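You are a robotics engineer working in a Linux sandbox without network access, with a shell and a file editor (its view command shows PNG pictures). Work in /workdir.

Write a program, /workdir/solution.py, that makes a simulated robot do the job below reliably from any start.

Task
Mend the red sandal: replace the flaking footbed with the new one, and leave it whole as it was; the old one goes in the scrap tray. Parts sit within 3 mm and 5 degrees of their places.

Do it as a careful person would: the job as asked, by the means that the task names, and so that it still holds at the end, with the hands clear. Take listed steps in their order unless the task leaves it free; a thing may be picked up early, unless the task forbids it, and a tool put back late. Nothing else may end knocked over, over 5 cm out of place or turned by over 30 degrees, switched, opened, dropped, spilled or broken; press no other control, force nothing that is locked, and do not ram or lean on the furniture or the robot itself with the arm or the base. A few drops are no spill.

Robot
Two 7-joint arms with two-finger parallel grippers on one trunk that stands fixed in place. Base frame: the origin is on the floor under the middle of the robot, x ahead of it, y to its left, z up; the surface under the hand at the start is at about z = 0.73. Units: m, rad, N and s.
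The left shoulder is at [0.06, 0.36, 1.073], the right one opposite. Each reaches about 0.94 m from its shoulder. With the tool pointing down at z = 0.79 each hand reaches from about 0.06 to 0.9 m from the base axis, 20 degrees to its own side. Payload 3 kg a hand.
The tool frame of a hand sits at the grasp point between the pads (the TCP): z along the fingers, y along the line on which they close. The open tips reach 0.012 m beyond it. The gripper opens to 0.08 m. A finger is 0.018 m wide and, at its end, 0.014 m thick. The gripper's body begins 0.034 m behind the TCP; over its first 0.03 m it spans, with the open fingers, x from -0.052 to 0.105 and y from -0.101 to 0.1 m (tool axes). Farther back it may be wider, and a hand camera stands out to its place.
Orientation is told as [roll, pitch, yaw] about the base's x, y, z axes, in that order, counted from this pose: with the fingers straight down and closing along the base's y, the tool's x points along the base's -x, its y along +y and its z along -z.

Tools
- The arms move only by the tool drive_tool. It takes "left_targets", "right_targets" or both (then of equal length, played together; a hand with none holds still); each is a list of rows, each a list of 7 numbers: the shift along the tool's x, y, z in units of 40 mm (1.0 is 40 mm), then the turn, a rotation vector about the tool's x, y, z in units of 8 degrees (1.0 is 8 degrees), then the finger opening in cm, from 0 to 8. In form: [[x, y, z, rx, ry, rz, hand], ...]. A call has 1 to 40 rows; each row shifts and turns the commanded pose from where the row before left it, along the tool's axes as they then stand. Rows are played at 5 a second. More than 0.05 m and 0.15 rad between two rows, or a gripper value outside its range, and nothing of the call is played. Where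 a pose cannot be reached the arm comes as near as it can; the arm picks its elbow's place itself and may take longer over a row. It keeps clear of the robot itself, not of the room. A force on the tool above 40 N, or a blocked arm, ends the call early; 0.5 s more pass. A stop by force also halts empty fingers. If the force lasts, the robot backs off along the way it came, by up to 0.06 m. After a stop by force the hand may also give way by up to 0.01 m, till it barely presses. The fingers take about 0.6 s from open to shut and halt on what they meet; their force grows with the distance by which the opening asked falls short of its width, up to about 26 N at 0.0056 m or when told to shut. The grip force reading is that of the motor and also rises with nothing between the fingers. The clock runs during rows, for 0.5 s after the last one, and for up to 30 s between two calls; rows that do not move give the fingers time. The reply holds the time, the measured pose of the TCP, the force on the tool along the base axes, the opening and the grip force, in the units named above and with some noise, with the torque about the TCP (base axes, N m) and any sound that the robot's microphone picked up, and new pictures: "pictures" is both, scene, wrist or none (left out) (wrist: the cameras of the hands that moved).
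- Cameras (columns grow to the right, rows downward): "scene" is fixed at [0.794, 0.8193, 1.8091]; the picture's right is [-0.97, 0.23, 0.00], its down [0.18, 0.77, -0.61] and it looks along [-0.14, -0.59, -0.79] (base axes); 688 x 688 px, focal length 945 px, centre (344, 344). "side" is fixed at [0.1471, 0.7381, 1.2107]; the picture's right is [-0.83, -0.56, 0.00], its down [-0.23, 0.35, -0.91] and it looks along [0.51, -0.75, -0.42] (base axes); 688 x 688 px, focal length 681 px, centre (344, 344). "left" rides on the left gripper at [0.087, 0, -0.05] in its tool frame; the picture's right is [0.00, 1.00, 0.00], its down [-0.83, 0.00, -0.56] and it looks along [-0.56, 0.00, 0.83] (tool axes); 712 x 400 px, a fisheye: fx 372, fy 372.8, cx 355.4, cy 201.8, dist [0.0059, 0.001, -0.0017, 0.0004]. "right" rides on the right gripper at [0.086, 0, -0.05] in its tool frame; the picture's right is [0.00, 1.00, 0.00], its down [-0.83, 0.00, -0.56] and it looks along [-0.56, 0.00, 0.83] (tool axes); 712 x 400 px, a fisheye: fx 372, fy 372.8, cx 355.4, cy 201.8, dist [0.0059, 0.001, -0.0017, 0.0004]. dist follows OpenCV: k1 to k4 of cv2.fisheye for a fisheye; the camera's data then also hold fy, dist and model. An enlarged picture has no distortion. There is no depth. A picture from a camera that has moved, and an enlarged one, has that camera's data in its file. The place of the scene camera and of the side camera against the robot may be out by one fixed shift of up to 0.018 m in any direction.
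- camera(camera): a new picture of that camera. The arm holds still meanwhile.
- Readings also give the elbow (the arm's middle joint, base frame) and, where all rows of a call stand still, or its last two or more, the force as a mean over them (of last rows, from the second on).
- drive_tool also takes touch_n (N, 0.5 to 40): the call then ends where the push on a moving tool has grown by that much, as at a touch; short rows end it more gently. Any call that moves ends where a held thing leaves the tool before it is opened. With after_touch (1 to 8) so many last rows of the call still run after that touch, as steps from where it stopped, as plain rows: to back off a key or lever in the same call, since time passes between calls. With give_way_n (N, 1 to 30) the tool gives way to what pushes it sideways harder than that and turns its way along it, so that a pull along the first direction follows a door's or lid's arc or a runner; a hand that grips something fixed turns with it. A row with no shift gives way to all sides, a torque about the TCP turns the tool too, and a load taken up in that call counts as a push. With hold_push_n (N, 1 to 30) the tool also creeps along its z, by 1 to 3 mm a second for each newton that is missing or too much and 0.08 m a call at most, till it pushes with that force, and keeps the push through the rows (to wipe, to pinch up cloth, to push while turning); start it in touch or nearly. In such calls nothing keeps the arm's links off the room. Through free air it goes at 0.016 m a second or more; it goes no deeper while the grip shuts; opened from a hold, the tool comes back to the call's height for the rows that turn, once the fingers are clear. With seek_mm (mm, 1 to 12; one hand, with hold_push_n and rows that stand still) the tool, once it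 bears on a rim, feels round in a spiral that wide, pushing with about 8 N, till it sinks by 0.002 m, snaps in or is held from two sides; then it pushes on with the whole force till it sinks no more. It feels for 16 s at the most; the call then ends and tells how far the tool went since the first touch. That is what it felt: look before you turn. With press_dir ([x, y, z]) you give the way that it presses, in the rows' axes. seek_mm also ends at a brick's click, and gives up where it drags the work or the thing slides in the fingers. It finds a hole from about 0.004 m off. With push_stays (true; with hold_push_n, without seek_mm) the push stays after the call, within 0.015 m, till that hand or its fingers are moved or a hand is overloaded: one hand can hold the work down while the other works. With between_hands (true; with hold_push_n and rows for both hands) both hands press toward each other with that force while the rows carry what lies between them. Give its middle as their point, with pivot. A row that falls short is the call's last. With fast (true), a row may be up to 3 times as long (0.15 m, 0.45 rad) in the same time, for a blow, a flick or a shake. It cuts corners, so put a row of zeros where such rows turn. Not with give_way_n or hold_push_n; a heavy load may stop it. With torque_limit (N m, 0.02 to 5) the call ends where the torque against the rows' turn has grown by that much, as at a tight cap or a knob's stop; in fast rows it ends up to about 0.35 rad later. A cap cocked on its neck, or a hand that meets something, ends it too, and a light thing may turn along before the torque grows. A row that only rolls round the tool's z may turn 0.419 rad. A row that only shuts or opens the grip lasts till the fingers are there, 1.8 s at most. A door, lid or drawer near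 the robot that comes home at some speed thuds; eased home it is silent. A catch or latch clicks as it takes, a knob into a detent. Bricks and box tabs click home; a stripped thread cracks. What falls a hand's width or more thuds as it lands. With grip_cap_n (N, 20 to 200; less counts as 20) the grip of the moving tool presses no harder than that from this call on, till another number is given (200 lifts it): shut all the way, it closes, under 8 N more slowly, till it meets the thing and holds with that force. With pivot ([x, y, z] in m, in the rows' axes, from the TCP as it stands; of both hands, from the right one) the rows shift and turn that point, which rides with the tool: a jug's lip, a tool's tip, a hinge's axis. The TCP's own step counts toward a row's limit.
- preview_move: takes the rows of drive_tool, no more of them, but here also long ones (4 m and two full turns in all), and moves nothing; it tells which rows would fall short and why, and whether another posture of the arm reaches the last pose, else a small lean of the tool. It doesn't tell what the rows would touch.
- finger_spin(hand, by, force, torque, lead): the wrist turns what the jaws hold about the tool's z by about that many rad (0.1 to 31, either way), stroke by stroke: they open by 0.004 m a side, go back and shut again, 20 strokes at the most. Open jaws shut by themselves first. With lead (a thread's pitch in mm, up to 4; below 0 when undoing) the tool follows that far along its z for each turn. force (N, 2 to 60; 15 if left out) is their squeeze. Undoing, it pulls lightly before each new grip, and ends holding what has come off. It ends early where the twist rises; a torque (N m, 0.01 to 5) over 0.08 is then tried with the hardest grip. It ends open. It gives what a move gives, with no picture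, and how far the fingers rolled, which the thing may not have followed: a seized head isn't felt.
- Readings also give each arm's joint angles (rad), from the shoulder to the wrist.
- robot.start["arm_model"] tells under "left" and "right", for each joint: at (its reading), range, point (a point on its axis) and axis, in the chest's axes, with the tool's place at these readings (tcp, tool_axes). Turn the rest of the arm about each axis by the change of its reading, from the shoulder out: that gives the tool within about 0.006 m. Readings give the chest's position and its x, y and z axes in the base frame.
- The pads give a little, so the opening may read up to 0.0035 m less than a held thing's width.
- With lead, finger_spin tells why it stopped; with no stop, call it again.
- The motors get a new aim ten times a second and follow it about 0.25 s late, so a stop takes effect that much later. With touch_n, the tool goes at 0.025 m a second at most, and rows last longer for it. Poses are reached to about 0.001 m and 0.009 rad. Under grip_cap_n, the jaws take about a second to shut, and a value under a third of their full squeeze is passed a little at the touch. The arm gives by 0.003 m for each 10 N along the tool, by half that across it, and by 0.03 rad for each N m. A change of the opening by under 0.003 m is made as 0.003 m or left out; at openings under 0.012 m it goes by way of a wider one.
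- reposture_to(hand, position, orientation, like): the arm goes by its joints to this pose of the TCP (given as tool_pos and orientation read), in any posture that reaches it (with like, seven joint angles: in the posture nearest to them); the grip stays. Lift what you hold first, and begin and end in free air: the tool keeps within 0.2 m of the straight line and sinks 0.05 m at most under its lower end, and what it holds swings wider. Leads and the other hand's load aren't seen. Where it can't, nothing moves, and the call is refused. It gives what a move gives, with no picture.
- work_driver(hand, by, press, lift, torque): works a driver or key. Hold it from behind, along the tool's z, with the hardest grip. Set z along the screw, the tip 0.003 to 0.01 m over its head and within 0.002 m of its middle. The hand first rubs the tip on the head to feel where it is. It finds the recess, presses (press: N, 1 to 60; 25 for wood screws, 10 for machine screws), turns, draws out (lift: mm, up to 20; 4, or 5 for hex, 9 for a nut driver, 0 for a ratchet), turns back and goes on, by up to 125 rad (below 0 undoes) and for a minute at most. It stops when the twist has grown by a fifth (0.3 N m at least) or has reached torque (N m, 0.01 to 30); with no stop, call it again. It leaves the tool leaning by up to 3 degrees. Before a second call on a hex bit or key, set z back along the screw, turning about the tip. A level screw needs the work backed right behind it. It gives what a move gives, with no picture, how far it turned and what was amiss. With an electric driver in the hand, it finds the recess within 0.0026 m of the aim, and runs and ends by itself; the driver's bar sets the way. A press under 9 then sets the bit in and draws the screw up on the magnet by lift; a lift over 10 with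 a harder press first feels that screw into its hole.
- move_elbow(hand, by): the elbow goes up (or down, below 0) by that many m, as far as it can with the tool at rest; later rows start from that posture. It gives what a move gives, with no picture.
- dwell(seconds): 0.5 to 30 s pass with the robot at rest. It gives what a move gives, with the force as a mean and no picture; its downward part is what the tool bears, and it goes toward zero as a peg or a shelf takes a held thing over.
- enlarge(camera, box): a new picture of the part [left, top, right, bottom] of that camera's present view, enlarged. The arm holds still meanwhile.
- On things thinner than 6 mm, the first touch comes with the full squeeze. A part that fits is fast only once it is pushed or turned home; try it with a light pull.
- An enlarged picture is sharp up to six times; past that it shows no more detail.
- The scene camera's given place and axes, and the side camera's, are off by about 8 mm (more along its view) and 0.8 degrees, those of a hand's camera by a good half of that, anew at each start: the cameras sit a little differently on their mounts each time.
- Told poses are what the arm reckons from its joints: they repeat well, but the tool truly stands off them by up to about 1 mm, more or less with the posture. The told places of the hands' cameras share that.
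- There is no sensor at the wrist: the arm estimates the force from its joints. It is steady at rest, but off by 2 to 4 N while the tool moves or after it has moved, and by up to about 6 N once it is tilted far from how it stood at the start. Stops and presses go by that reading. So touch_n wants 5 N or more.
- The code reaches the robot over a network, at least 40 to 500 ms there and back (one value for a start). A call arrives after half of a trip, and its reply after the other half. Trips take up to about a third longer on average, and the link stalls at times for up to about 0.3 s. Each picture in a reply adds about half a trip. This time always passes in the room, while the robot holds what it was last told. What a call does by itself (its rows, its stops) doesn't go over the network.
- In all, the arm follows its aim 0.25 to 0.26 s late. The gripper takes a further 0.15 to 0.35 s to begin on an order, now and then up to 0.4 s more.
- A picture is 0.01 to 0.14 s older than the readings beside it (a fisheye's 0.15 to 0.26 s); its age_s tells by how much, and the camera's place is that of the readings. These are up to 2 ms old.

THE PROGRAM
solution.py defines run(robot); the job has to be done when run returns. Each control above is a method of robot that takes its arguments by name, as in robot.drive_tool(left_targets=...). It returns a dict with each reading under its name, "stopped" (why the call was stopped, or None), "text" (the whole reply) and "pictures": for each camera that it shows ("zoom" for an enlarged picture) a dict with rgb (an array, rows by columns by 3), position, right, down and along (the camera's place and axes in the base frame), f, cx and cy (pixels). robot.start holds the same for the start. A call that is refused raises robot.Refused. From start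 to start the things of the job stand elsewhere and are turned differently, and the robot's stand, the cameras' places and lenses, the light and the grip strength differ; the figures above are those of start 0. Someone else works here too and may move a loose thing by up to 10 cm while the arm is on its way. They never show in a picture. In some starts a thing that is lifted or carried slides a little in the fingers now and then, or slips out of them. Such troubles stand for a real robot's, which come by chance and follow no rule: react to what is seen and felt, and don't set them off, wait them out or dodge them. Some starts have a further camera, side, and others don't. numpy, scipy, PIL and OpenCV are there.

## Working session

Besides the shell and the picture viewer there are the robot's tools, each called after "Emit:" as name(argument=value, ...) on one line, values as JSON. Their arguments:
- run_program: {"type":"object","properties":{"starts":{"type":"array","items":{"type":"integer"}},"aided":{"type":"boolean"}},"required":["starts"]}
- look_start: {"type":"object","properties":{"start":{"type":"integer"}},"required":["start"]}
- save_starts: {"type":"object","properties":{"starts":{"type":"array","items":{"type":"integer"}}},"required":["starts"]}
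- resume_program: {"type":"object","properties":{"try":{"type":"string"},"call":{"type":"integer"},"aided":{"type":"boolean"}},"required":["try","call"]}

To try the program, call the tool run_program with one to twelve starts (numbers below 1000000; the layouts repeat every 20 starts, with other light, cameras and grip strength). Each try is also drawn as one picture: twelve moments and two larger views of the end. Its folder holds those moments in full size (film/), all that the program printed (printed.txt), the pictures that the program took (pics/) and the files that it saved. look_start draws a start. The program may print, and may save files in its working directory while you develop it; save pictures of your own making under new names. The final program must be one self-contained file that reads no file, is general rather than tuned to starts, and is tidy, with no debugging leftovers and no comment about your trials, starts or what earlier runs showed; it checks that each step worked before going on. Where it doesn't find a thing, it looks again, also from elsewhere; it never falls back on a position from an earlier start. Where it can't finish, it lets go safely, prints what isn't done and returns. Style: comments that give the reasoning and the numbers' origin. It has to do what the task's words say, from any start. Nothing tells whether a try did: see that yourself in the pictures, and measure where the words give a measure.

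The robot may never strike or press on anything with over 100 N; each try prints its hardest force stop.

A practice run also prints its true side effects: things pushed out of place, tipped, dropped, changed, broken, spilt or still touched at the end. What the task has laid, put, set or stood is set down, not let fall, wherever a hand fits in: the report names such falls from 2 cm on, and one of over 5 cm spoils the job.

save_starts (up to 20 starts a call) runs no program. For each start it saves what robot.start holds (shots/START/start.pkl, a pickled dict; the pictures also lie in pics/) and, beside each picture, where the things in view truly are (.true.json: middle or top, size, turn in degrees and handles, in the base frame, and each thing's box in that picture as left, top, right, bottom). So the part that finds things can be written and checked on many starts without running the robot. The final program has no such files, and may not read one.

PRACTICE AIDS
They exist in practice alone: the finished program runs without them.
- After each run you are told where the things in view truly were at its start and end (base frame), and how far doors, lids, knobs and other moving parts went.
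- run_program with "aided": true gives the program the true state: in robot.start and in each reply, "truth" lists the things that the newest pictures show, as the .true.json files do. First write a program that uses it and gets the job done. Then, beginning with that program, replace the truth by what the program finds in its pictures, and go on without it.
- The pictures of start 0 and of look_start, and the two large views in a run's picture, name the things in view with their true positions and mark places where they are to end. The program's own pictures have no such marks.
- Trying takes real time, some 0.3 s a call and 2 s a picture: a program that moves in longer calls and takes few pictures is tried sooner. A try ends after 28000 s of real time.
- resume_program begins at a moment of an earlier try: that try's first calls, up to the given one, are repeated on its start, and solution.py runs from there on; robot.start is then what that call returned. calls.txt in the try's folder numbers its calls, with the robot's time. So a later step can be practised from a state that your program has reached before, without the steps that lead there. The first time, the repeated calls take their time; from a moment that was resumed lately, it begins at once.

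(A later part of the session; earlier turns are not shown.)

View /tmp/m.png

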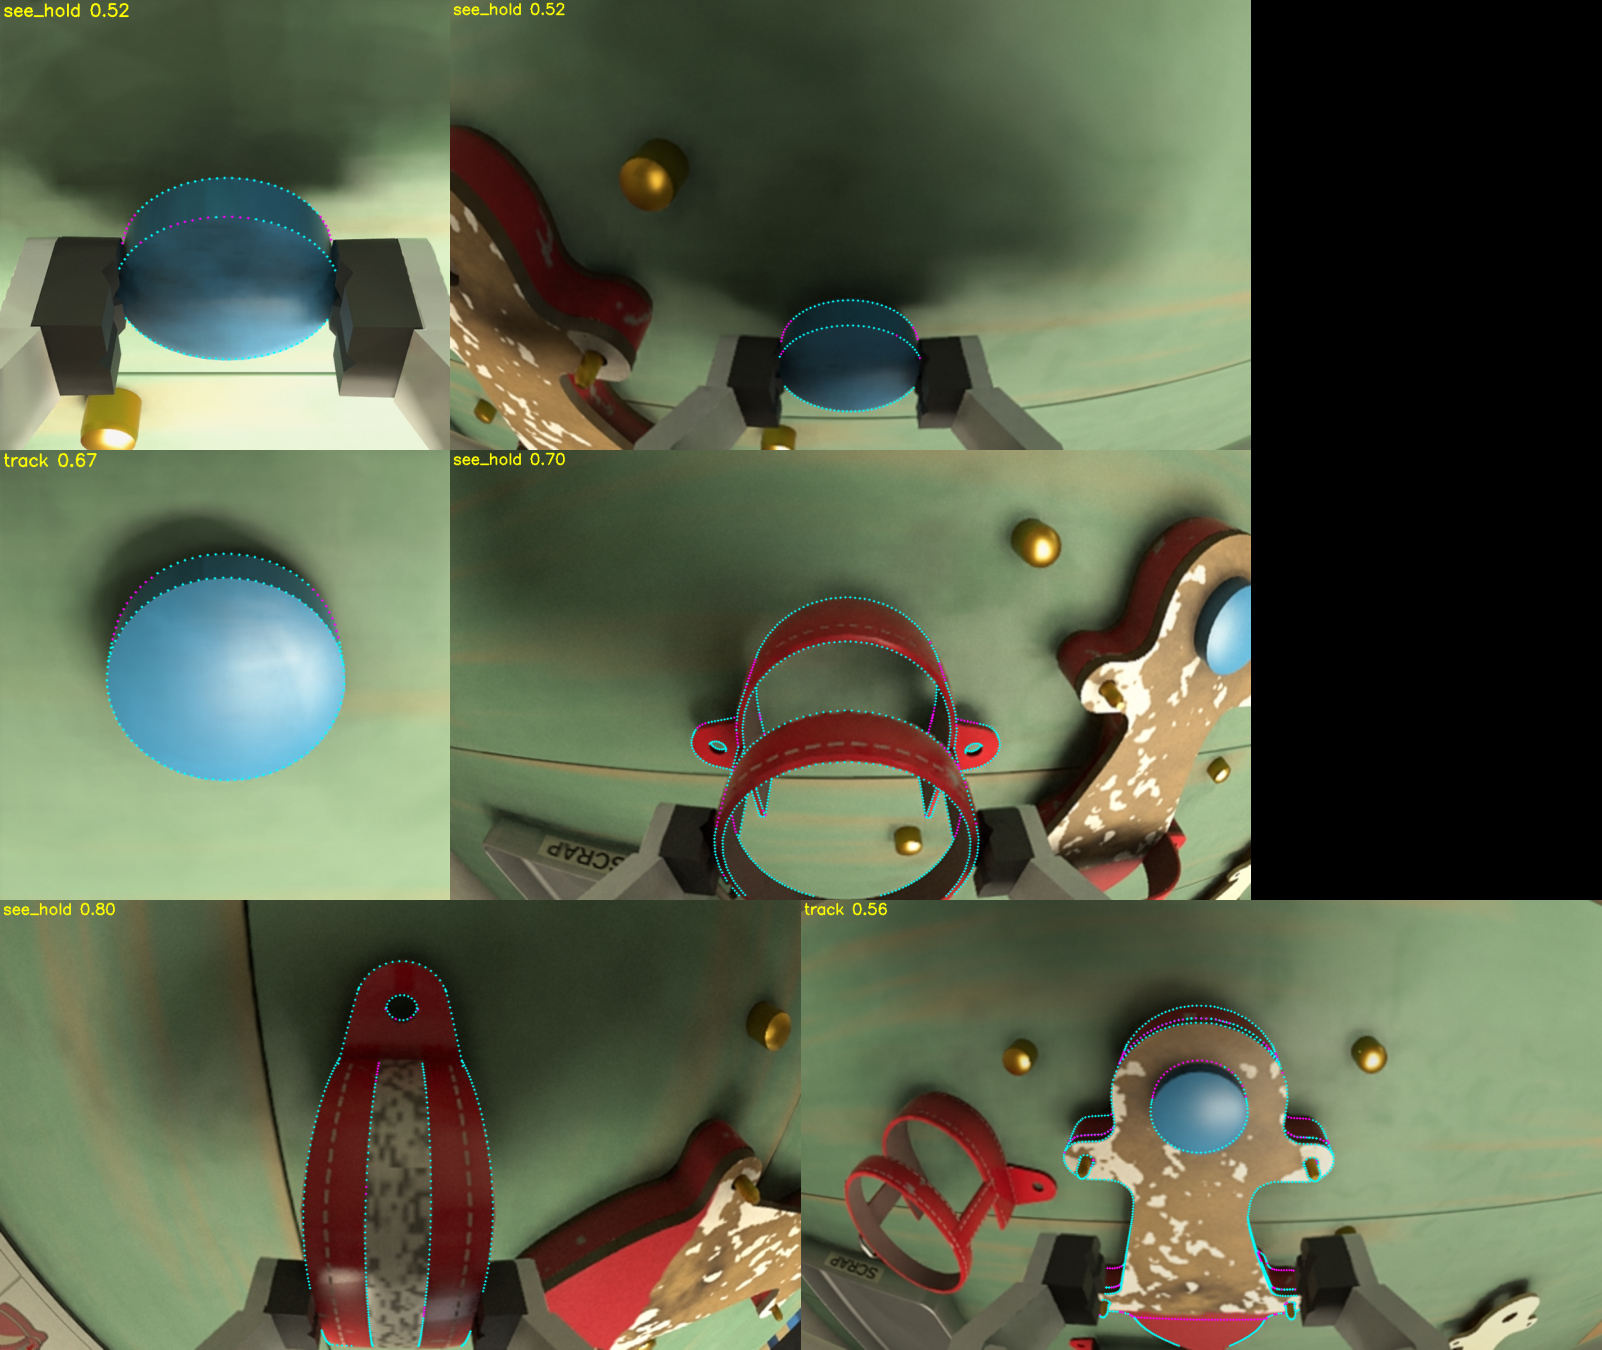

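```bash
cd /workdir; ls; ls src dev runs; cat src/a_geom* src/b_parts*
```

```text
dev
pics
runs
shots
solution.py
src
start0
dev:
base.py
build.sh
cal0.py
cal0L.npy
e1.py
e2.py
e3.py
e4.py
e5.py
e6.py
e7.py
e8.py
fb_outline.npy
geo.py
lib.py
meas1.py
models0.py
mont.py
nfpose.npy
show.py
spy.py
stat0.py
stat1.py
t_find.py
vm.py

runs:
002_start0
003_start0
004_start0
005_start0
006_start0
007_start0
008_start0
009_start0
010_start0
010_start1
010_start10
010_start11
010_start2
010_start3
010_start4
010_start5
010_start6
010_start7
010_start8
010_start9
011_start0
012_start0
012_start21
012_start25
012_start28

src:
a_geom.py
b_parts.py
c_view.py
d_hand.py
e_scene.py
f_job.py
import cv2
import numpy as np
from scipy.ndimage import gaussian_filter1d
from scipy.spatial import Delaunay, cKDTree
from scipy.spatial.transform import Rotation

MM = 1e-3
DEG = np.pi / 180
UP = np.array([0.0, 0.0, 1.0])
TABLE_HEIGHT = 0.73


# ---------------------------------------------------------------------------------------------
# Poses: 4 x 4 matrices, metres
# ---------------------------------------------------------------------------------------------

def shift(x=0.0, y=0.0, z=0.0):
    T = np.eye(4)
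    T[:3, 3] = x, y, z
    return T


def turn(x=0.0, y=0.0, z=0.0):
    """Turn by a rotation vector."""
    T = np.eye(4)
    T[:3, :3] = Rotation.from_rotvec([x, y, z]).as_matrix()
    return T


def step(d):
    """Three shifts and a rotation vector as a pose."""
    return shift(*d[:3]) @ turn(*d[3:6])


def inv(T):
    return np.linalg.inv(T)


def apply(T, points):
    return np.asarray(points) @ T[:3, :3].T + T[:3, 3]


def unit(v):
    return v / np.maximum(np.linalg.norm(v, axis=-1, keepdims=True), 1e-12)


def wrap(angle, middle=0.0):
    return (angle - middle + np.pi) % (2 * np.pi) - np.pi + middle


def heading(T):
    return np.arctan2(T[1, 0], T[0, 0])


def lean(T):
    """Angle between a pose's z axis and the vertical."""
    return np.arccos(np.clip(T[2, 2], -1, 1))


def distance(A, B):
    return np.linalg.norm(A[:3, 3] - B[:3, 3])


def angle(A, B):
    return Rotation.from_matrix(A[:3, :3].T @ B[:3, :3]).magnitude()


# ---------------------------------------------------------------------------------------------
# Meshes. A solid is (vertices in mm, triangles, a colour for each triangle).
# ---------------------------------------------------------------------------------------------

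# Paints. BLANK faces take up room and hide things, but their edges are not looked for.
ANY, RED, CREAM, BROWN, BLUE, BRASS, GREY, DARK, WHITE, TABLE, BLANK = range(11)


def loft(rings, colours, closed=False, ends=None):
    """Skin over cross-sections (sections x points x 3). The colours broadcast over
    (section, point); ends that do not join up are capped with fans."""
    rings = np.asarray(rings, float)
    n, m = rings.shape[:2]
    i, j = np.meshgrid(np.arange(n if closed else n - 1), np.arange(m), indexing='ij')
    a, b = i * m + j, i * m + (j + 1) % m
    c, d = (i + 1) % n * m + (j + 1) % m, (i + 1) % n * m + j
    faces = np.concatenate([np.stack([a, b, c], -1), np.stack([a, c, d], -1)]).reshape(-1, 3)
    colours = np.broadcast_to(colours, i.shape)
    paint = np.tile(colours.ravel(), 2)
    vertices = rings.reshape(-1, 3)
    if not closed:
        k, last = np.arange(m), (n - 1) * m
        vertices = np.vstack([vertices, rings[0].mean(0), rings[-1].mean(0)])
        faces = np.vstack([faces, np.c_[(k + 1) % m, k, np.full(m, n * m)],
                           np.c_[last + k, last + (k + 1) % m, np.full(m, n * m + 1)]])
        paint = np.r_[paint, np.repeat(ends or colours[[0, -1], 0], m)]
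    return vertices, faces, paint


def circle(x, y, radius, n=20):
    a = np.arange(n) * 2 * np.pi / n
    return np.c_[x + radius * np.cos(a), y + radius * np.sin(a)]


def level(outline, z):
    return np.c_[outline, np.full(len(outline), z)]


def lathe(profile, colour, x=0.0, y=0.0, n=24):
    """Round solid from (radius, height) pairs."""
    return loft([level(circle(x, y, r, n), z) for r, z in profile], colour)


def block(x, y, z, colour):
    outline = [(x[0], y[0]), (x[1], y[0]), (x[1], y[1]), (x[0], y[1])]
    return loft([level(outline, z[0]), level(outline, z[1])], colour)


def plate(outline, holes, z, top, side):
    """Flat solid with holes between two heights; all outlines run anticlockwise."""
    loops = [np.asarray(outline, float)] + [hole[::-1] for hole in holes]
    points = np.vstack(loops)
    n = len(points)
    triangles = Delaunay(points).simplices
    contours = [loop.astype(np.float32) for loop in loops]
    inside = [sum(cv2.pointPolygonTest(c, tuple(middle), False) > 0 for c in contours) == 1
              for middle in points[triangles].mean(1)]
    triangles = triangles[inside]
    first = np.cumsum([0] + [len(loop) for loop in loops])
    a = np.arange(n)
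    b = np.concatenate([np.roll(a[lo:hi], -1) for lo, hi in zip(first, first[1:])])
    faces = np.vstack([triangles + n, triangles[:, ::-1], np.c_[a, b, b + n], np.c_[a, b + n, a + n]])
    paint = np.r_[np.full(2 * len(triangles), top), np.full(2 * n, side)]
    return np.vstack([level(points, z[0]), level(points, z[1])]), faces, paint


def moved(solid, x=0.0, y=0.0, z=0.0):
    return (solid[0] + [x, y, z],) + solid[1:]


def mirrored(solid):
    return (solid[0] * [1, -1, 1],) + solid[1:]


class Mesh:
    """Solids joined into one rigid shape, with points along its edges (for fitting it to
    pictures) and over its skin (for the search by colour and for clearance)."""

    def __init__(self, solids, spacing, creases=False):
        self.solids = solids
        vertices, faces, count = [], [], 0
        for v, f, _ in solids:
            outward = np.linalg.det(v[f]).sum() > 0
            vertices.append(v * MM)
            faces.append((f if outward else f[:, ::-1]) + count)
            count += len(v)
        self.vertices, self.faces = np.vstack(vertices), np.vstack(faces)
        self.paint = np.concatenate([solid[2] for solid in solids])
        corners = self.vertices[self.faces]
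        cross = np.cross(corners[:, 1] - corners[:, 0], corners[:, 2] - corners[:, 0])
        self.normals, self.middles = unit(cross), corners.mean(1)
        self.centre = (self.vertices.min(0) + self.vertices.max(0)) / 2
        self.radius = np.linalg.norm(self.vertices - self.centre, axis=1).max()
        self._sample_edges(spacing * MM, creases)
        self._sample_skin(corners, np.linalg.norm(cross, axis=1))
        points = np.vstack([self.vertices, self.points, self.skin])
        self.cloud = points[np.unique(np.round(points / (3 * MM)), axis=0, return_index=True)[1]]

    def _sample_edges(self, spacing, creases):
        ends = np.sort(self.faces[:, [[0, 1], [1, 2], [2, 0]]].reshape(-1, 2), axis=1)
        order = np.lexsort(ends.T)
        twin = np.flatnonzero((ends[order[1:]] == ends[order[:-1]]).all(1))
        ends, sides = ends[order[twin]], np.c_[order[twin], order[twin + 1]] // 3
        bend = (self.normals[sides[:, 0]] * self.normals[sides[:, 1]]).sum(1)
        painted = (self.paint[sides[:, 0]] != self.paint[sides[:, 1]]) | (creases & (bend < np.cos(35 * DEG)))
        keep = (painted | (bend < np.cos(2 * DEG))) & (self.paint[sides] != BLANK).all(1)
        ends, sides, painted = ends[keep], sides[keep], painted[keep]
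        along = self.vertices[ends[:, 1]] - self.vertices[ends[:, 0]]
        length = np.linalg.norm(along, axis=1)
        count = np.ceil(length / spacing + 1e-9).astype(int)
        edge = np.repeat(np.arange(len(ends)), count)
        part = np.concatenate([(np.arange(k) + 0.5) / k for k in count])
        self.points = self.vertices[ends[edge, 0]] + part[:, None] * along[edge]
        self.tangents, self.sides = unit(along)[edge], sides[edge]
        self.lengths, self.painted = (length / count)[edge], painted[edge]

    def _sample_skin(self, corners, areas, n=1500):
        random = np.random.default_rng(0)
        self.skin_faces = random.choice(len(areas), n, p=areas / areas.sum())
        self.skin = np.einsum('nk,nkj->nj', random.dirichlet([1, 1, 1], n), corners[self.skin_faces])


def hidden(points, triangles):
    """Which points, in a camera's frame, lie more than 0.7 mm behind one of the triangles."""
    a, b, c = triangles[:, 0], triangles[:, 1], triangles[:, 2]
    normal = np.cross(b - a, c - a)
    offset = (normal * a).sum(1)
    facing = offset < 0
    a, b, c, normal, offset = (v[facing] for v in (a, b, c, normal, offset))
    rays = unit(points)
    within = np.ones((len(points), len(a)), bool)
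    for p, q in ((a, b), (b, c), (c, a)):
        within &= rays @ np.cross(p, q).T <= 0
    i, j = np.nonzero(within)
    depth = offset[j] / np.minimum((rays[i] * normal[j]).sum(1), -1e-20)
    covered = np.zeros(len(points), bool)
    covered[i[depth < np.linalg.norm(points[i], axis=1) - 0.7 * MM]] = True
    return covered
# ---------------------------------------------------------------------------------------------
# The things of the job. All sizes are in mm and were measured in the hand cameras' pictures.
# Each thing's origin is the middle of its underside; x points to the toe.
# ---------------------------------------------------------------------------------------------

POSTS = [(-60, 49), (55, 58), (-60, -49), (55, -58)]
SOLE_TOP, FOOTBED_TOP, TAB_TOP = 19, 24, 27
OUTLINE = np.array([pair.split(',') for pair in """
    122.5,7.1 120.9,12.4 117.3,18.2 111.3,24.6 103.2,31.6 96,36.5 88.3,40.6 80.5,43.1
    72.5,44.4 68.8,46.6 67.1,49.2 65.7,51.7 65.2,59.8 63.9,63.4 61.7,65.6 59.4,67.4 54.4,68.5
    49.3,66.8 45.9,63.5 44.5,59.6 44.3,52.4 43.6,49.3 42,46.3 39.2,44.1 1.3,30.7 -16.7,25.7
    -26.2,23.8 -36.9,24.1 -42.4,25.3 -46.1,27.1 -48.1,30.1 -49.5,33.2 -49.4,49.5 -50.9,54.3
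    -53.7,57.2 -57.1,59.1 -60.4,59.4 -64.2,58.7 -67.1,56.5 -69.5,53.6 -70.4,49.9 -70.8,41.4
    -72.4,38.5 -74.7,35.7 -79.5,34.1 -92.2,34.3 -99,33 -106.3,29.8 -112.9,24.3 -117.2,18.8
    -120.2,12.8 -122.3,4.9 -122.5,-2.4 -121.6,-8.5 -119.5,-14.5 -116.5,-19.9 -112.1,-25.2
    -106.1,-30 -98.8,-33.1 -91.6,-34.3 -79.5,-34.1 -75.2,-35.6 -73,-37.9 -71,-40.9 -70.4,-50
    -69.6,-53.6 -66.7,-56.9 -63.8,-58.8 -60.8,-59.4 -57.8,-59.2 -54.9,-58 -52.5,-56.3
    -50.9,-54 -49.6,-50.9 -49.5,-39.5 -48.2,-35.3 -46.1,-32.9 -43.3,-30.8 -40,-30.3
    -36.4,-30.1 -25,-31.9 38.2,-45.6 41.1,-47.4 43.3,-50.5 44.3,-53.5 44.6,-60.2 46.5,-64.5
    50.4,-67.4 55.3,-68.6 60.6,-66.9 62.7,-64.9 64.5,-62.6 65.5,-59 65.5,-48.7 67.8,-43.8
    71.4,-41.3 80.5,-38.3 87.7,-34.8 94.8,-30.1 102.9,-23.1 110.6,-15.3 117.7,-6.3 121.4,0.8
    """.split()], float)


def subdivided(outline, longest):
    return np.vstack([np.linspace(a, b, int(np.linalg.norm(b - a) // longest) + 1, endpoint=False)
                      for a, b in zip(outline, np.roll(outline, -1, axis=0))])


def post_solid(x=0.0, y=0.0):
    return lathe([(2.8, 0), (2.8, 12), (1.5, 15)], BRASS, x, y, n=12)


def sole_solids():
    """The footbed's outline with a scalloped waist, on a thin dark outsole, with four posts."""
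    x, y = subdivided(OUTLINE, 6).T
    waist = np.where((x > -45) & (x < 40), 20.8 + (x + 10) ** 2 / 75, np.inf)
    outline = np.c_[x, np.clip(y, -waist, waist)]
    return ([plate(outline, [], (4, SOLE_TOP), BROWN, RED), block((-105, 90), (-19, 19), (0, 4), BLANK)]
            + [moved(post_solid(*post), z=SOLE_TOP) for post in POSTS])


def footbed_solids(paint):
    holes = [circle(x, y, 3.5, 12) for x, y in POSTS] + [circle(-90, 0, 8.9)]
    vertices, faces, paints = plate(subdivided(OUTLINE, 9), holes, (0.2, 4.9), paint, ANY)
    toe = (vertices[faces, 0].mean(1) > 66) & (paints == paint)
    return [(vertices, faces, np.where(toe, RED, paints))]


def tab_solids(x, y, root, back, front):
    """A strap's two flat tabs, each with a hole for a post at (x, +-y)."""
    a = np.linspace(0.15, np.pi - 0.15, 11)
    end = np.c_[x + 10.5 * np.cos(a), y + 10.5 * np.sin(a)]
    outline = subdivided(np.vstack([[(back, root), (front, root)], end]), 8)
    tab = plate(outline, [circle(x, y, 3.55, 12)], (0, 3), RED, RED)
    return [tab, mirrored(tab)]


def toe_strap_solids():
    """An arch that widens towards its top, with a pale stripe down the middle."""
    u = np.linspace(0, np.pi, 29)
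    u -= 0.175 * np.sin(4 * u)
    y, z = 45 * np.sign(np.cos(u)) * abs(np.cos(u)) ** 0.66, 40.7 * abs(np.sin(u)) ** 0.85
    along = unit(np.gradient(np.c_[y, z], axis=0))
    inner = np.c_[y - 2.2 * along[:, 1], np.maximum(z + 2.2 * along[:, 0], 0)]
    half = 14.6 + 4.4 * z / 40.7
    rings = [np.c_[k * half, y, z] for k in (-1, -0.34, 0.34, 1)] + [np.c_[k * half, inner] for k in (1, -1)]
    return [loft(np.stack(rings, 1), [RED, WHITE, RED, RED, DARK, RED])] + tab_solids(0, 58, 44, -14.8, 14.8)


def band_solid(path, z, closed=False):
    """Upright leather, 1.9 mm thick and lined inside, along an anticlockwise path."""
    along = unit(np.roll(path, -1, axis=0) - np.roll(path, 1, axis=0) if closed else np.gradient(path, axis=0))
    inner = path - 1.9 * along[:, ::-1] * [1, -1]
    rings = [level(path, z[0]), level(path, z[1]), level(inner, z[1]), level(inner, z[0])]
    return loft(np.stack(rings, 1), [RED, RED, DARK, RED], closed)


def ankle_strap_solids():
    """A heel cup, two uprights and an oval ring with a buckle."""
    ring = band_solid(circle(0, 0, 1, 36) * [41.2, 31.2] + [1, 0], (52, 64), closed=True)
    heel = circle(0, 0, 1, 36)[9:28] * [37.6, 33.1] + [-3.9, 0]
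    cup = band_solid(np.vstack([[(32, 30.9), (2, 33)], heel, [(2, -33), (32, -30.9)]]), (0, 23.7))
    upright = loft([level([(x, y), (x + 14, y), (x + 14, y - 1.9), (x, y - 1.9)], z)
                    for x, y, z in [(-3.4, 32.9, 23.7), (-5.4, 32, 52)]], [RED, RED, DARK, RED], ends=(BLANK, BLANK))
    buckle = block((7, 26), (-36, -30), (49, 65), BLANK)
    return [ring, cup, upright, mirrored(upright), buckle] + tab_solids(18, 49, 31, 2.6, 33.1)


def tray_solids():
    """A shallow pan with sloping walls and rounded corners."""
    def rim(inset, z):
        corner = circle(136, 78.5, 14 - inset, 16)[:5]
        return level(np.vstack([corner, corner[::-1] * [-1, 1], -corner, corner[::-1] * [1, -1]]), z)
    return [loft([rim(3, 0), rim(0, 30), rim(3, 30), rim(6, 4)], GREY)]


def finger_solids():
    """One finger in the tool frame, its pad's face at y = 0: a dark pad on a white shank."""
    corner = circle(4, 6.6, 4.8, 16)[:5]
    half = np.vstack([[(8.8, -6.2)], corner])
    profile = np.vstack([half, half[::-1] * [-1, 1]])
    n = len(profile)
    tip = loft([np.insert(profile, 1, y, axis=1) for y in (0, 9.3, 14.1)],
               [[DARK] * n, [WHITE] * (n - 1) + [BLANK]], ends=(DARK, WHITE))
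    shank = loft([level([(-9, a), (9, a), (9, b), (-9, b)], z) for a, b, z in [(8.3, 16, -6.3), (20, 36, -34)]], BLANK)
    return [tip, shank]


CAP_PROFILE = [(0.3, 8), (2.9, 8), (2.9, 0), (6.8, 0), (6.8, 8), (6.6, 10.1), (3.6, 11.7), (0.5, 12.1)]
PAD_PROFILE = [(8, 0), (8, 5), (18, 5), (18, 13.1), (10, 14.5), (1, 15)]

FINGER = Mesh(finger_solids(), 1.0)
POST = Mesh([post_solid()], 0.7)
```

```bash
cd /workdir; cat src/c_view*
```

```text
# ---------------------------------------------------------------------------------------------
# Pictures
# ---------------------------------------------------------------------------------------------

# A hand's camera in the tool frame as described (x right, y down, z along the view).
MOUNT = shift(0.0865, 0, -0.05) @ turn(z=90 * DEG) @ turn(x=-34.24 * DEG)
# How much white counts for a paint at an edge: gloss bleaches leather and brass, and the old
# footbed has white flakes.
BLEACHED = {RED: 0.5, BRASS: 0.3, BROWN: 1.0}


def ramp(value, low, high):
    return np.clip((value - low) / (high - low), 0, 1)


def pick_up(image, uv, outside=None):
    """Values of an image at a 2-D array of pixel places."""
    uv = uv.astype(np.float32)
    border = cv2.BORDER_REPLICATE if outside is None else cv2.BORDER_CONSTANT
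    return cv2.remap(image, uv[..., 0], uv[..., 1], cv2.INTER_LINEAR, borderMode=border,
                     borderValue=outside or 0)


class Camera:
    """What is learnt about one camera: how it really sits on its mount, and its colour cast."""

    def __init__(self):
        self.mount = MOUNT
        self.tint = None

    def learn_tint(self, redness, blueness):
        """The table fills most of a picture from above, so its hue is the commonest one."""
        count, a, b = np.histogram2d(redness.ravel(), blueness.ravel(), 50, [[-0.6, -0.05], [-0.6, 0.1]])
        i, j = np.unravel_index(cv2.GaussianBlur(count, (0, 0), 2).argmax(), count.shape)
        self.tint = a[i:i + 2].mean(), b[j:j + 2].mean()


class View:
    """One picture of a hand's camera, with the place and the opening of that hand.

    The camera is placed from the tool's reading, since moves are made in that frame and the
    picture's own place stands off it by a millimetre or two; its axes are told more finely."""

    def __init__(self, picture, camera, tool_place, gap):
        self.lens, self.camera, self.gap = picture, camera, gap
        self.rgb = picture['rgb'].astype(np.float32)
        axes = np.c_[picture['right'], picture['down'], picture['along']] @ MOUNT[:3, :3].T
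        self.tool = shift(*tool_place) @ turn(*Rotation.from_matrix(axes).as_rotvec())
        self._colours = None

    @property
    def pose(self):
        return self.tool @ self.camera.mount

    def pixels(self, points):
        """Pixel places of points in the camera's frame."""
        lens = self.lens
        x, y, z = points[..., 0], points[..., 1], points[..., 2]
        if lens.get('model') == 'fisheye':
            radius = np.maximum(np.hypot(x, y), 1e-9)
            theta = np.arctan2(radius, z)
            scale = theta * np.polyval(list(lens['dist'])[::-1] + [1], theta ** 2) / radius
        else:
            scale = 1 / np.maximum(z, 1e-6)
        return np.stack([lens['cx'] + lens['f'] * x * scale,
                         lens['cy'] + lens.get('fy', lens['f']) * y * scale], -1)

    def project(self, points):
        return self.pixels(apply(inv(self.pose), points))

    def shows(self, uv, margin=3):
        size = np.array(self.rgb.shape[1::-1])
        return ((uv > margin) & (uv < size - 1 - margin)).all(-1)

    def unblocked(self):
        """An image that is 0 where the hand's own fingers are in the way and 1 elsewhere."""
        mask = np.ones(self.rgb.shape[:2], np.float32)
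        for T in fingers(self.gap):
            for vertices, _, _ in FINGER.solids:
                uv = self.project(apply(self.tool @ T, vertices * MM))
                cv2.fillConvexPoly(mask, cv2.convexHull(uv.clip(-5000, 5000).astype(np.int32)), 0)
        return cv2.erode(mask, np.ones((7, 7)))

    def colour(self, paint):
        """How well each pixel suits a paint, from 0 to 1; ANY is whatever is not table.
        Hues are log ratios to green, counted from the table's, which takes out light and cast."""
        if self._colours is None:
            log = np.log(cv2.GaussianBlur(self.rgb, (0, 0), 0.8) + 8)
            a, b = log[..., 0] - log[..., 1], log[..., 2] - log[..., 1]
            if self.camera.tint is None:
                self.camera.learn_tint(a, b)
            a, b = a - np.float32(self.camera.tint[0]), b - np.float32(self.camera.tint[1])
            light = log.max(-1)
            burnt = ramp(log.min(-1), np.log(215), np.log(245))
            thing = np.maximum.reduce([ramp(a, 0.10, 0.20), ramp(b, 0.20, 0.35), ramp(-b, 0.25, 0.45), burnt])
            pale = thing * ramp(a, 0.75, 0.5) * ramp(a, -0.15, 0) * ramp(b, -0.55, -0.35)
            white = pale * ramp(light, np.log(110), np.log(170))
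            self._colours = {
                ANY: thing,
                TABLE: (1 - thing) * ramp(light, np.log(45), np.log(60)),
                RED: ramp(a, 0.35, 0.7) * ramp(b, -0.25, -0.05),
                CREAM: white,
                BROWN: ramp(a, 0.15, 0.3) * ramp(a, 1.0, 0.7) * ramp(b, 0.05, -0.1),
                BLUE: ramp(b, 0.25, 0.45) * ramp(a, 0.1, -0.1),
                BRASS: ramp(-b, 0.3, 0.6) * ramp(a, 1.2, 0.9),
                GREY: pale * ramp(b, -0.02, 0.08),
                DARK: ramp(light, np.log(150), np.log(100)),
                WHITE: ramp(light, np.log(70), np.log(120)) * ramp(a, 0.75, 0.5)}
        return self._colours[paint].astype(np.float32)


# ---------------------------------------------------------------------------------------------
# Fitting a mesh to the edges in pictures
# ---------------------------------------------------------------------------------------------

class Probes:
    """Short lines across the visible outlines and paint borders of a mesh in one view,
    and the picture's edges along each of them: their offsets (m) and strengths (0 to 1)."""

    def __init__(self, view, mesh, seen, covers, most=600):
        """seen is the mesh's pose in the camera's frame; covers are triangles in front of it."""
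        eye = inv(seen)[:3, 3]
        front = ((eye - mesh.middles) * mesh.normals).sum(1)[mesh.sides] > 0
        index = np.flatnonzero((front[:, 0] != front[:, 1]) | (front[:, 0] & mesh.painted))
        index = index[view.shows(view.pixels(apply(seen, mesh.points[index])))]
        index = index[::len(index) // (2 * most) + 1]
        own = apply(seen, mesh.vertices)[mesh.faces]
        index = index[~hidden(apply(seen, mesh.points[index]), np.concatenate([own, covers]))]
        face = np.where(front[index, 0], mesh.sides[index, 0], mesh.sides[index, 1])
        self.view, self.index, self.points = view, index, mesh.points[index]
        self.paint, self.outline = mesh.paint[face], ~front[index].all(1)
        self.uv = view.pixels(apply(seen, self.points))
        along = view.pixels(apply(seen, self.points + 0.1 * MM * mesh.tangents[index])) - self.uv
        self.along = unit(along)
        self.metres = np.linalg.norm(self.points - eye, axis=1) / view.lens['f']
        self.weight = mesh.lengths[index] * np.minimum(np.linalg.norm(along, axis=1) * self.metres / (0.1 * MM), 1)
        across = self.along[:, ::-1] * [1, -1]
        inward = view.pixels(apply(seen, self.points + 0.02 * (mesh.middles[face] - self.points))) - self.uv
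        self.across = across * np.where((across * inward).sum(1) > 0, -1, 1)[:, None]

    def offsets(self, seen):
        """How far another pose moves each point across its line."""
        return ((self.view.pixels(apply(seen, self.points)) - self.uv) * self.across).sum(1) * self.metres

    def read(self, reach, keep=8):
        """An edge is strong if it has contrast (4 grey levels a pixel is half strength, several
        times the grain) and if the paint that belongs there lies just inside it but not outside."""
        if len(self.uv) == 0:
            return np.zeros((0, keep)), np.zeros((0, keep))
        half = int(np.clip(reach / np.median(self.metres), 5, 70)) + 3
        line = self.uv[:, None] + np.arange(-half, half + 1)[:, None] * self.across[:, None]
        profile = sum(pick_up(self.view.rgb, line + k * self.along[:, None]) for k in (-1.5, 0, 1.5)) / 3
        slope = np.linalg.norm(gaussian_filter1d(profile, 0.9, axis=1, order=1, mode='nearest'), axis=2)
        before, here, after = slope[:, :-2], slope[:, 1:-1], slope[:, 2:]
        place = np.arange(1 - half, half) + 0.5 * (before - after) / np.minimum(before - 2 * here + after, -1e-6)
        suits = np.zeros_like(here)
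        for paint in np.unique(self.paint):
            rows = self.paint == paint
            painted = np.maximum(pick_up(self.view.colour(paint), line[rows]),
                                 BLEACHED.get(paint, 0) * pick_up(self.view.colour(CREAM), line[rows]))
            inside, outside = (np.roll(painted, k, axis=1)[:, 1:-1] for k in (2, -2))
            suits[rows] = (0.3 + 0.7 * inside) * (1 - 0.6 * outside * self.outline[rows, None])
        strength = (here > before) * (here >= after) * here ** 2 / (here ** 2 + 16) * suits
        best = np.argsort(-strength, axis=1)[:, :keep]
        return (np.take_along_axis(place, best, 1) * self.metres[:, None], np.take_along_axis(strength, best, 1))


def align(sightings, spread, rounds=3, guesses=1500):
    """Find the parameters that lay meshes on their edges in pictures.

    A sighting is (view, mesh, seen, covers), where seen(parameters) is the mesh's pose in the
    camera's frame. spread is how far each parameter may be from zero (one standard deviation).
    Returns the parameters and the support: the share of the outline that lies on an edge."""
    spread = np.asarray(spread, float)
    n = len(spread)
    x, support = np.zeros(n), 0.0
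    random = np.random.default_rng(0)
    for count in range(rounds):
        probes = [Probes(view, mesh, seen(x * spread), covers) for view, mesh, seen, covers in sightings]
        if sum(len(p.uv) for p in probes) < 12:
            return x * spread, 0.0
        slopes = np.vstack([np.stack([p.offsets(s[2]((x + 0.01 * e) * spread)) / 0.01 for e in np.eye(n)], 1)
                            for p, s in zip(probes, sightings)])
        swing = np.sqrt((slopes ** 2).sum(1).mean()) * 0.35 ** count
        places, strengths = map(np.vstack, zip(*[p.read(2.5 * swing + MM) for p in probes]))
        weight = np.concatenate([p.weight for p in probes])
        # Edges are good to 0.7 pixel, the meshes to 0.25 mm.
        blur = np.hypot(0.7 * np.concatenate([p.metres for p in probes]), 0.25 * MM)

        def matches(d, width, rows=slice(None)):
            miss = places[rows, :, None] - (slopes[rows] @ d.T)[:, None]
            return strengths[rows, :, None] * np.exp(-0.5 * (miss / width[rows, None, None]) ** 2)

        # Random tries first, so that a stitch or a shadow nearby does not catch the outline.
        d, width = np.zeros(n), swing
        few = slice(None, None, len(weight) // 250 + 1)
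        for scatter in (1.0, 0.4, 0.15) if count == 0 and guesses else ():
            tries = d + scatter * random.normal(size=(guesses, n)) * (np.arange(guesses) > 0)[:, None]
            width = 0.3 * scatter * swing
            score = weight[few] @ matches(tries, np.hypot(blur, width), few).max(1) / weight[few].sum()
            d = tries[np.argmax(score - 0.002 * (tries ** 2).sum(1))]
        # Then least squares on soft matches that tighten; 4 mm of outline count as one reading.
        for width in min(width, 0.5 * swing) * np.r_[0.7 ** np.arange(6), 0, 0, 0]:
            wide = np.hypot(blur, width)
            share = matches(d[None], 1.5 * wide)[..., 0]
            total = share.sum(1)
            trust = weight / (4 * MM) * total / (total + 0.2) / wide ** 2
            aim = (share * places).sum(1) / np.maximum(total, 1e-9)
            d = np.linalg.solve((slopes.T * trust) @ slopes + np.eye(n), slopes.T @ (trust * aim) - x)
        x = x + d
        support = weight @ matches(d[None], 1.5 * blur).max(1)[:, 0] / weight.sum()
    return x * spread, support


def fingers(gap):
    """The two fingers' poses in the tool frame."""
    return [shift(y=gap / 2), shift(y=-gap / 2) @ turn(z=np.pi)]


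def triangles_in(view, shapes):
    """The triangles of the hand's own fingers and of (mesh, pose) pairs, in the camera's frame."""
    shapes = list(shapes) + [(FINGER, view.tool @ T) for T in fingers(view.gap)]
    return np.concatenate([apply(inv(view.pose) @ T, mesh.vertices)[mesh.faces] for mesh, T in shapes])


def fit(mesh, pose, views, spread, frame=None, others=(), **options):
    """Correct a pose by the pictures. The spread (three shifts, three turns) counts in the given
    frame, by default in the base's axes about the mesh's origin. Returns the pose and its support."""
    frame = shift(*pose[:3, 3]) if frame is None else frame
    local = inv(frame) @ pose

    def sighting(view):
        into = inv(view.pose) @ frame
        return view, mesh, lambda d: into @ step(d) @ local, triangles_in(view, others)

    d, support = align([sighting(view) for view in views], spread, **options)
    return frame @ step(d) @ local, support


def calibrate(views, mesh=None, pose=None):
    """Find how the cameras sit on their mounts (up to 8 mm and a degree off). The fingers pin
    down the camera's place; a mesh seen from several sides adds its axes, and gets its own pose."""
    cameras = list({id(view.camera): view.camera for view in views}.values())
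    rough = [4 * MM] * 3 + [0.5 * DEG] * 3
    fine = [1 * MM] * 3 + [0.5 * DEG] * 3
    spread = (rough if mesh is None else fine) * len(cameras) + [1.5 * MM] * 3 + [0.1 * DEG] * 2 + [1 * DEG]
    sightings = []
    for view in views:
        k = 6 * cameras.index(view.camera)

        def eye(d, k=k, mount=view.camera.mount):
            # Turning about the tool's point leaves the fingers where they are in the picture.
            return inv(step(d[k:k + 6]) @ mount)

        for T in fingers(view.gap):
            sightings.append((view, FINGER, lambda d, eye=eye, T=T: eye(d) @ T, np.zeros((0, 3, 3))))
        if mesh is not None:
            sightings.append((view, mesh, lambda d, eye=eye, T=inv(view.tool) @ pose: eye(d) @ T @ step(d[-6:]),
                              triangles_in(view, [])))
    d, support = align(sightings, spread, rounds=4)
    for k, camera in enumerate(cameras):
        camera.mount = step(d[6 * k:6 * k + 6]) @ camera.mount
    return (None if mesh is None else pose @ step(d[-6:])), support


def candidates(mesh, views, rest, yaws, places, most):
    """The poses, out of all yaws of a resting pose at all places, whose colours suit the pictures
    best: the skin that faces up shows its paint, no skin shows table, and beside it is table.
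    Each view that shows a point votes for or against; one that does not abstains."""
    skin = apply(rest, mesh.skin)
    sky = shift(z=-5)
    paints = mesh.paint[mesh.skin_faces]
    bare = ~hidden(apply(sky, skin), apply(sky @ rest, mesh.vertices)[mesh.faces]) & (paints != BLANK)
    top, paints = skin[bare][:60], paints[bare][:60]
    gap = np.clip(mesh.radius / 8, 3 * MM, 12 * MM)
    beside = (skin[:300, None, :2] + circle(0, 0, 1.3 * gap, 6)).reshape(-1, 2)
    beside = beside[cKDTree(skin[:, :2]).query(beside)[0] > gap]
    beside = level(beside[::len(beside) // 40 + 1], skin[:, 2].min())
    points = np.vstack([top, skin[:30], beside])
    paints = np.r_[paints, np.full(30 + len(beside), ANY)]
    weights = np.r_[np.full(len(top), 0.6 / len(top)), np.full(30, 0.4 / 30), np.full(len(beside), -0.7 / len(beside))]
    scores = np.zeros((len(yaws), len(places)))
    for view in views:
        into, mask = inv(view.pose), view.unblocked()
        votes = {paint: cv2.GaussianBlur((view.colour(paint) - 0.5) * mask, (0, 0), 1.5) for paint in np.unique(paints)}
        shown = np.flatnonzero(view.shows(view.project(places), margin=-100))
        origins = apply(into, places[shown]).astype(np.float32)
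        for i, yaw in enumerate(yaws if len(shown) else ()):
            offsets = (points @ (into @ turn(z=yaw))[:3, :3].T).astype(np.float32)
            uv = view.pixels(offsets[:, None] + origins)
            for paint, image in votes.items():
                scores[i, shown] += weights[paints == paint] @ pick_up(image, uv[paints == paint], outside=0)
    found = []
    for _ in range(most):
        i, j = np.unravel_index(scores.argmax(), scores.shape)
        found.append((scores[i, j], shift(*places[j]) @ turn(z=yaws[i]) @ rest))
        near = np.linalg.norm(places - places[j], axis=1) < 0.3 * mesh.radius + 5 * MM
        scores[np.ix_(abs(wrap(yaws - yaws[i])) < 25 * DEG, near)] = -np.inf
    return found
```

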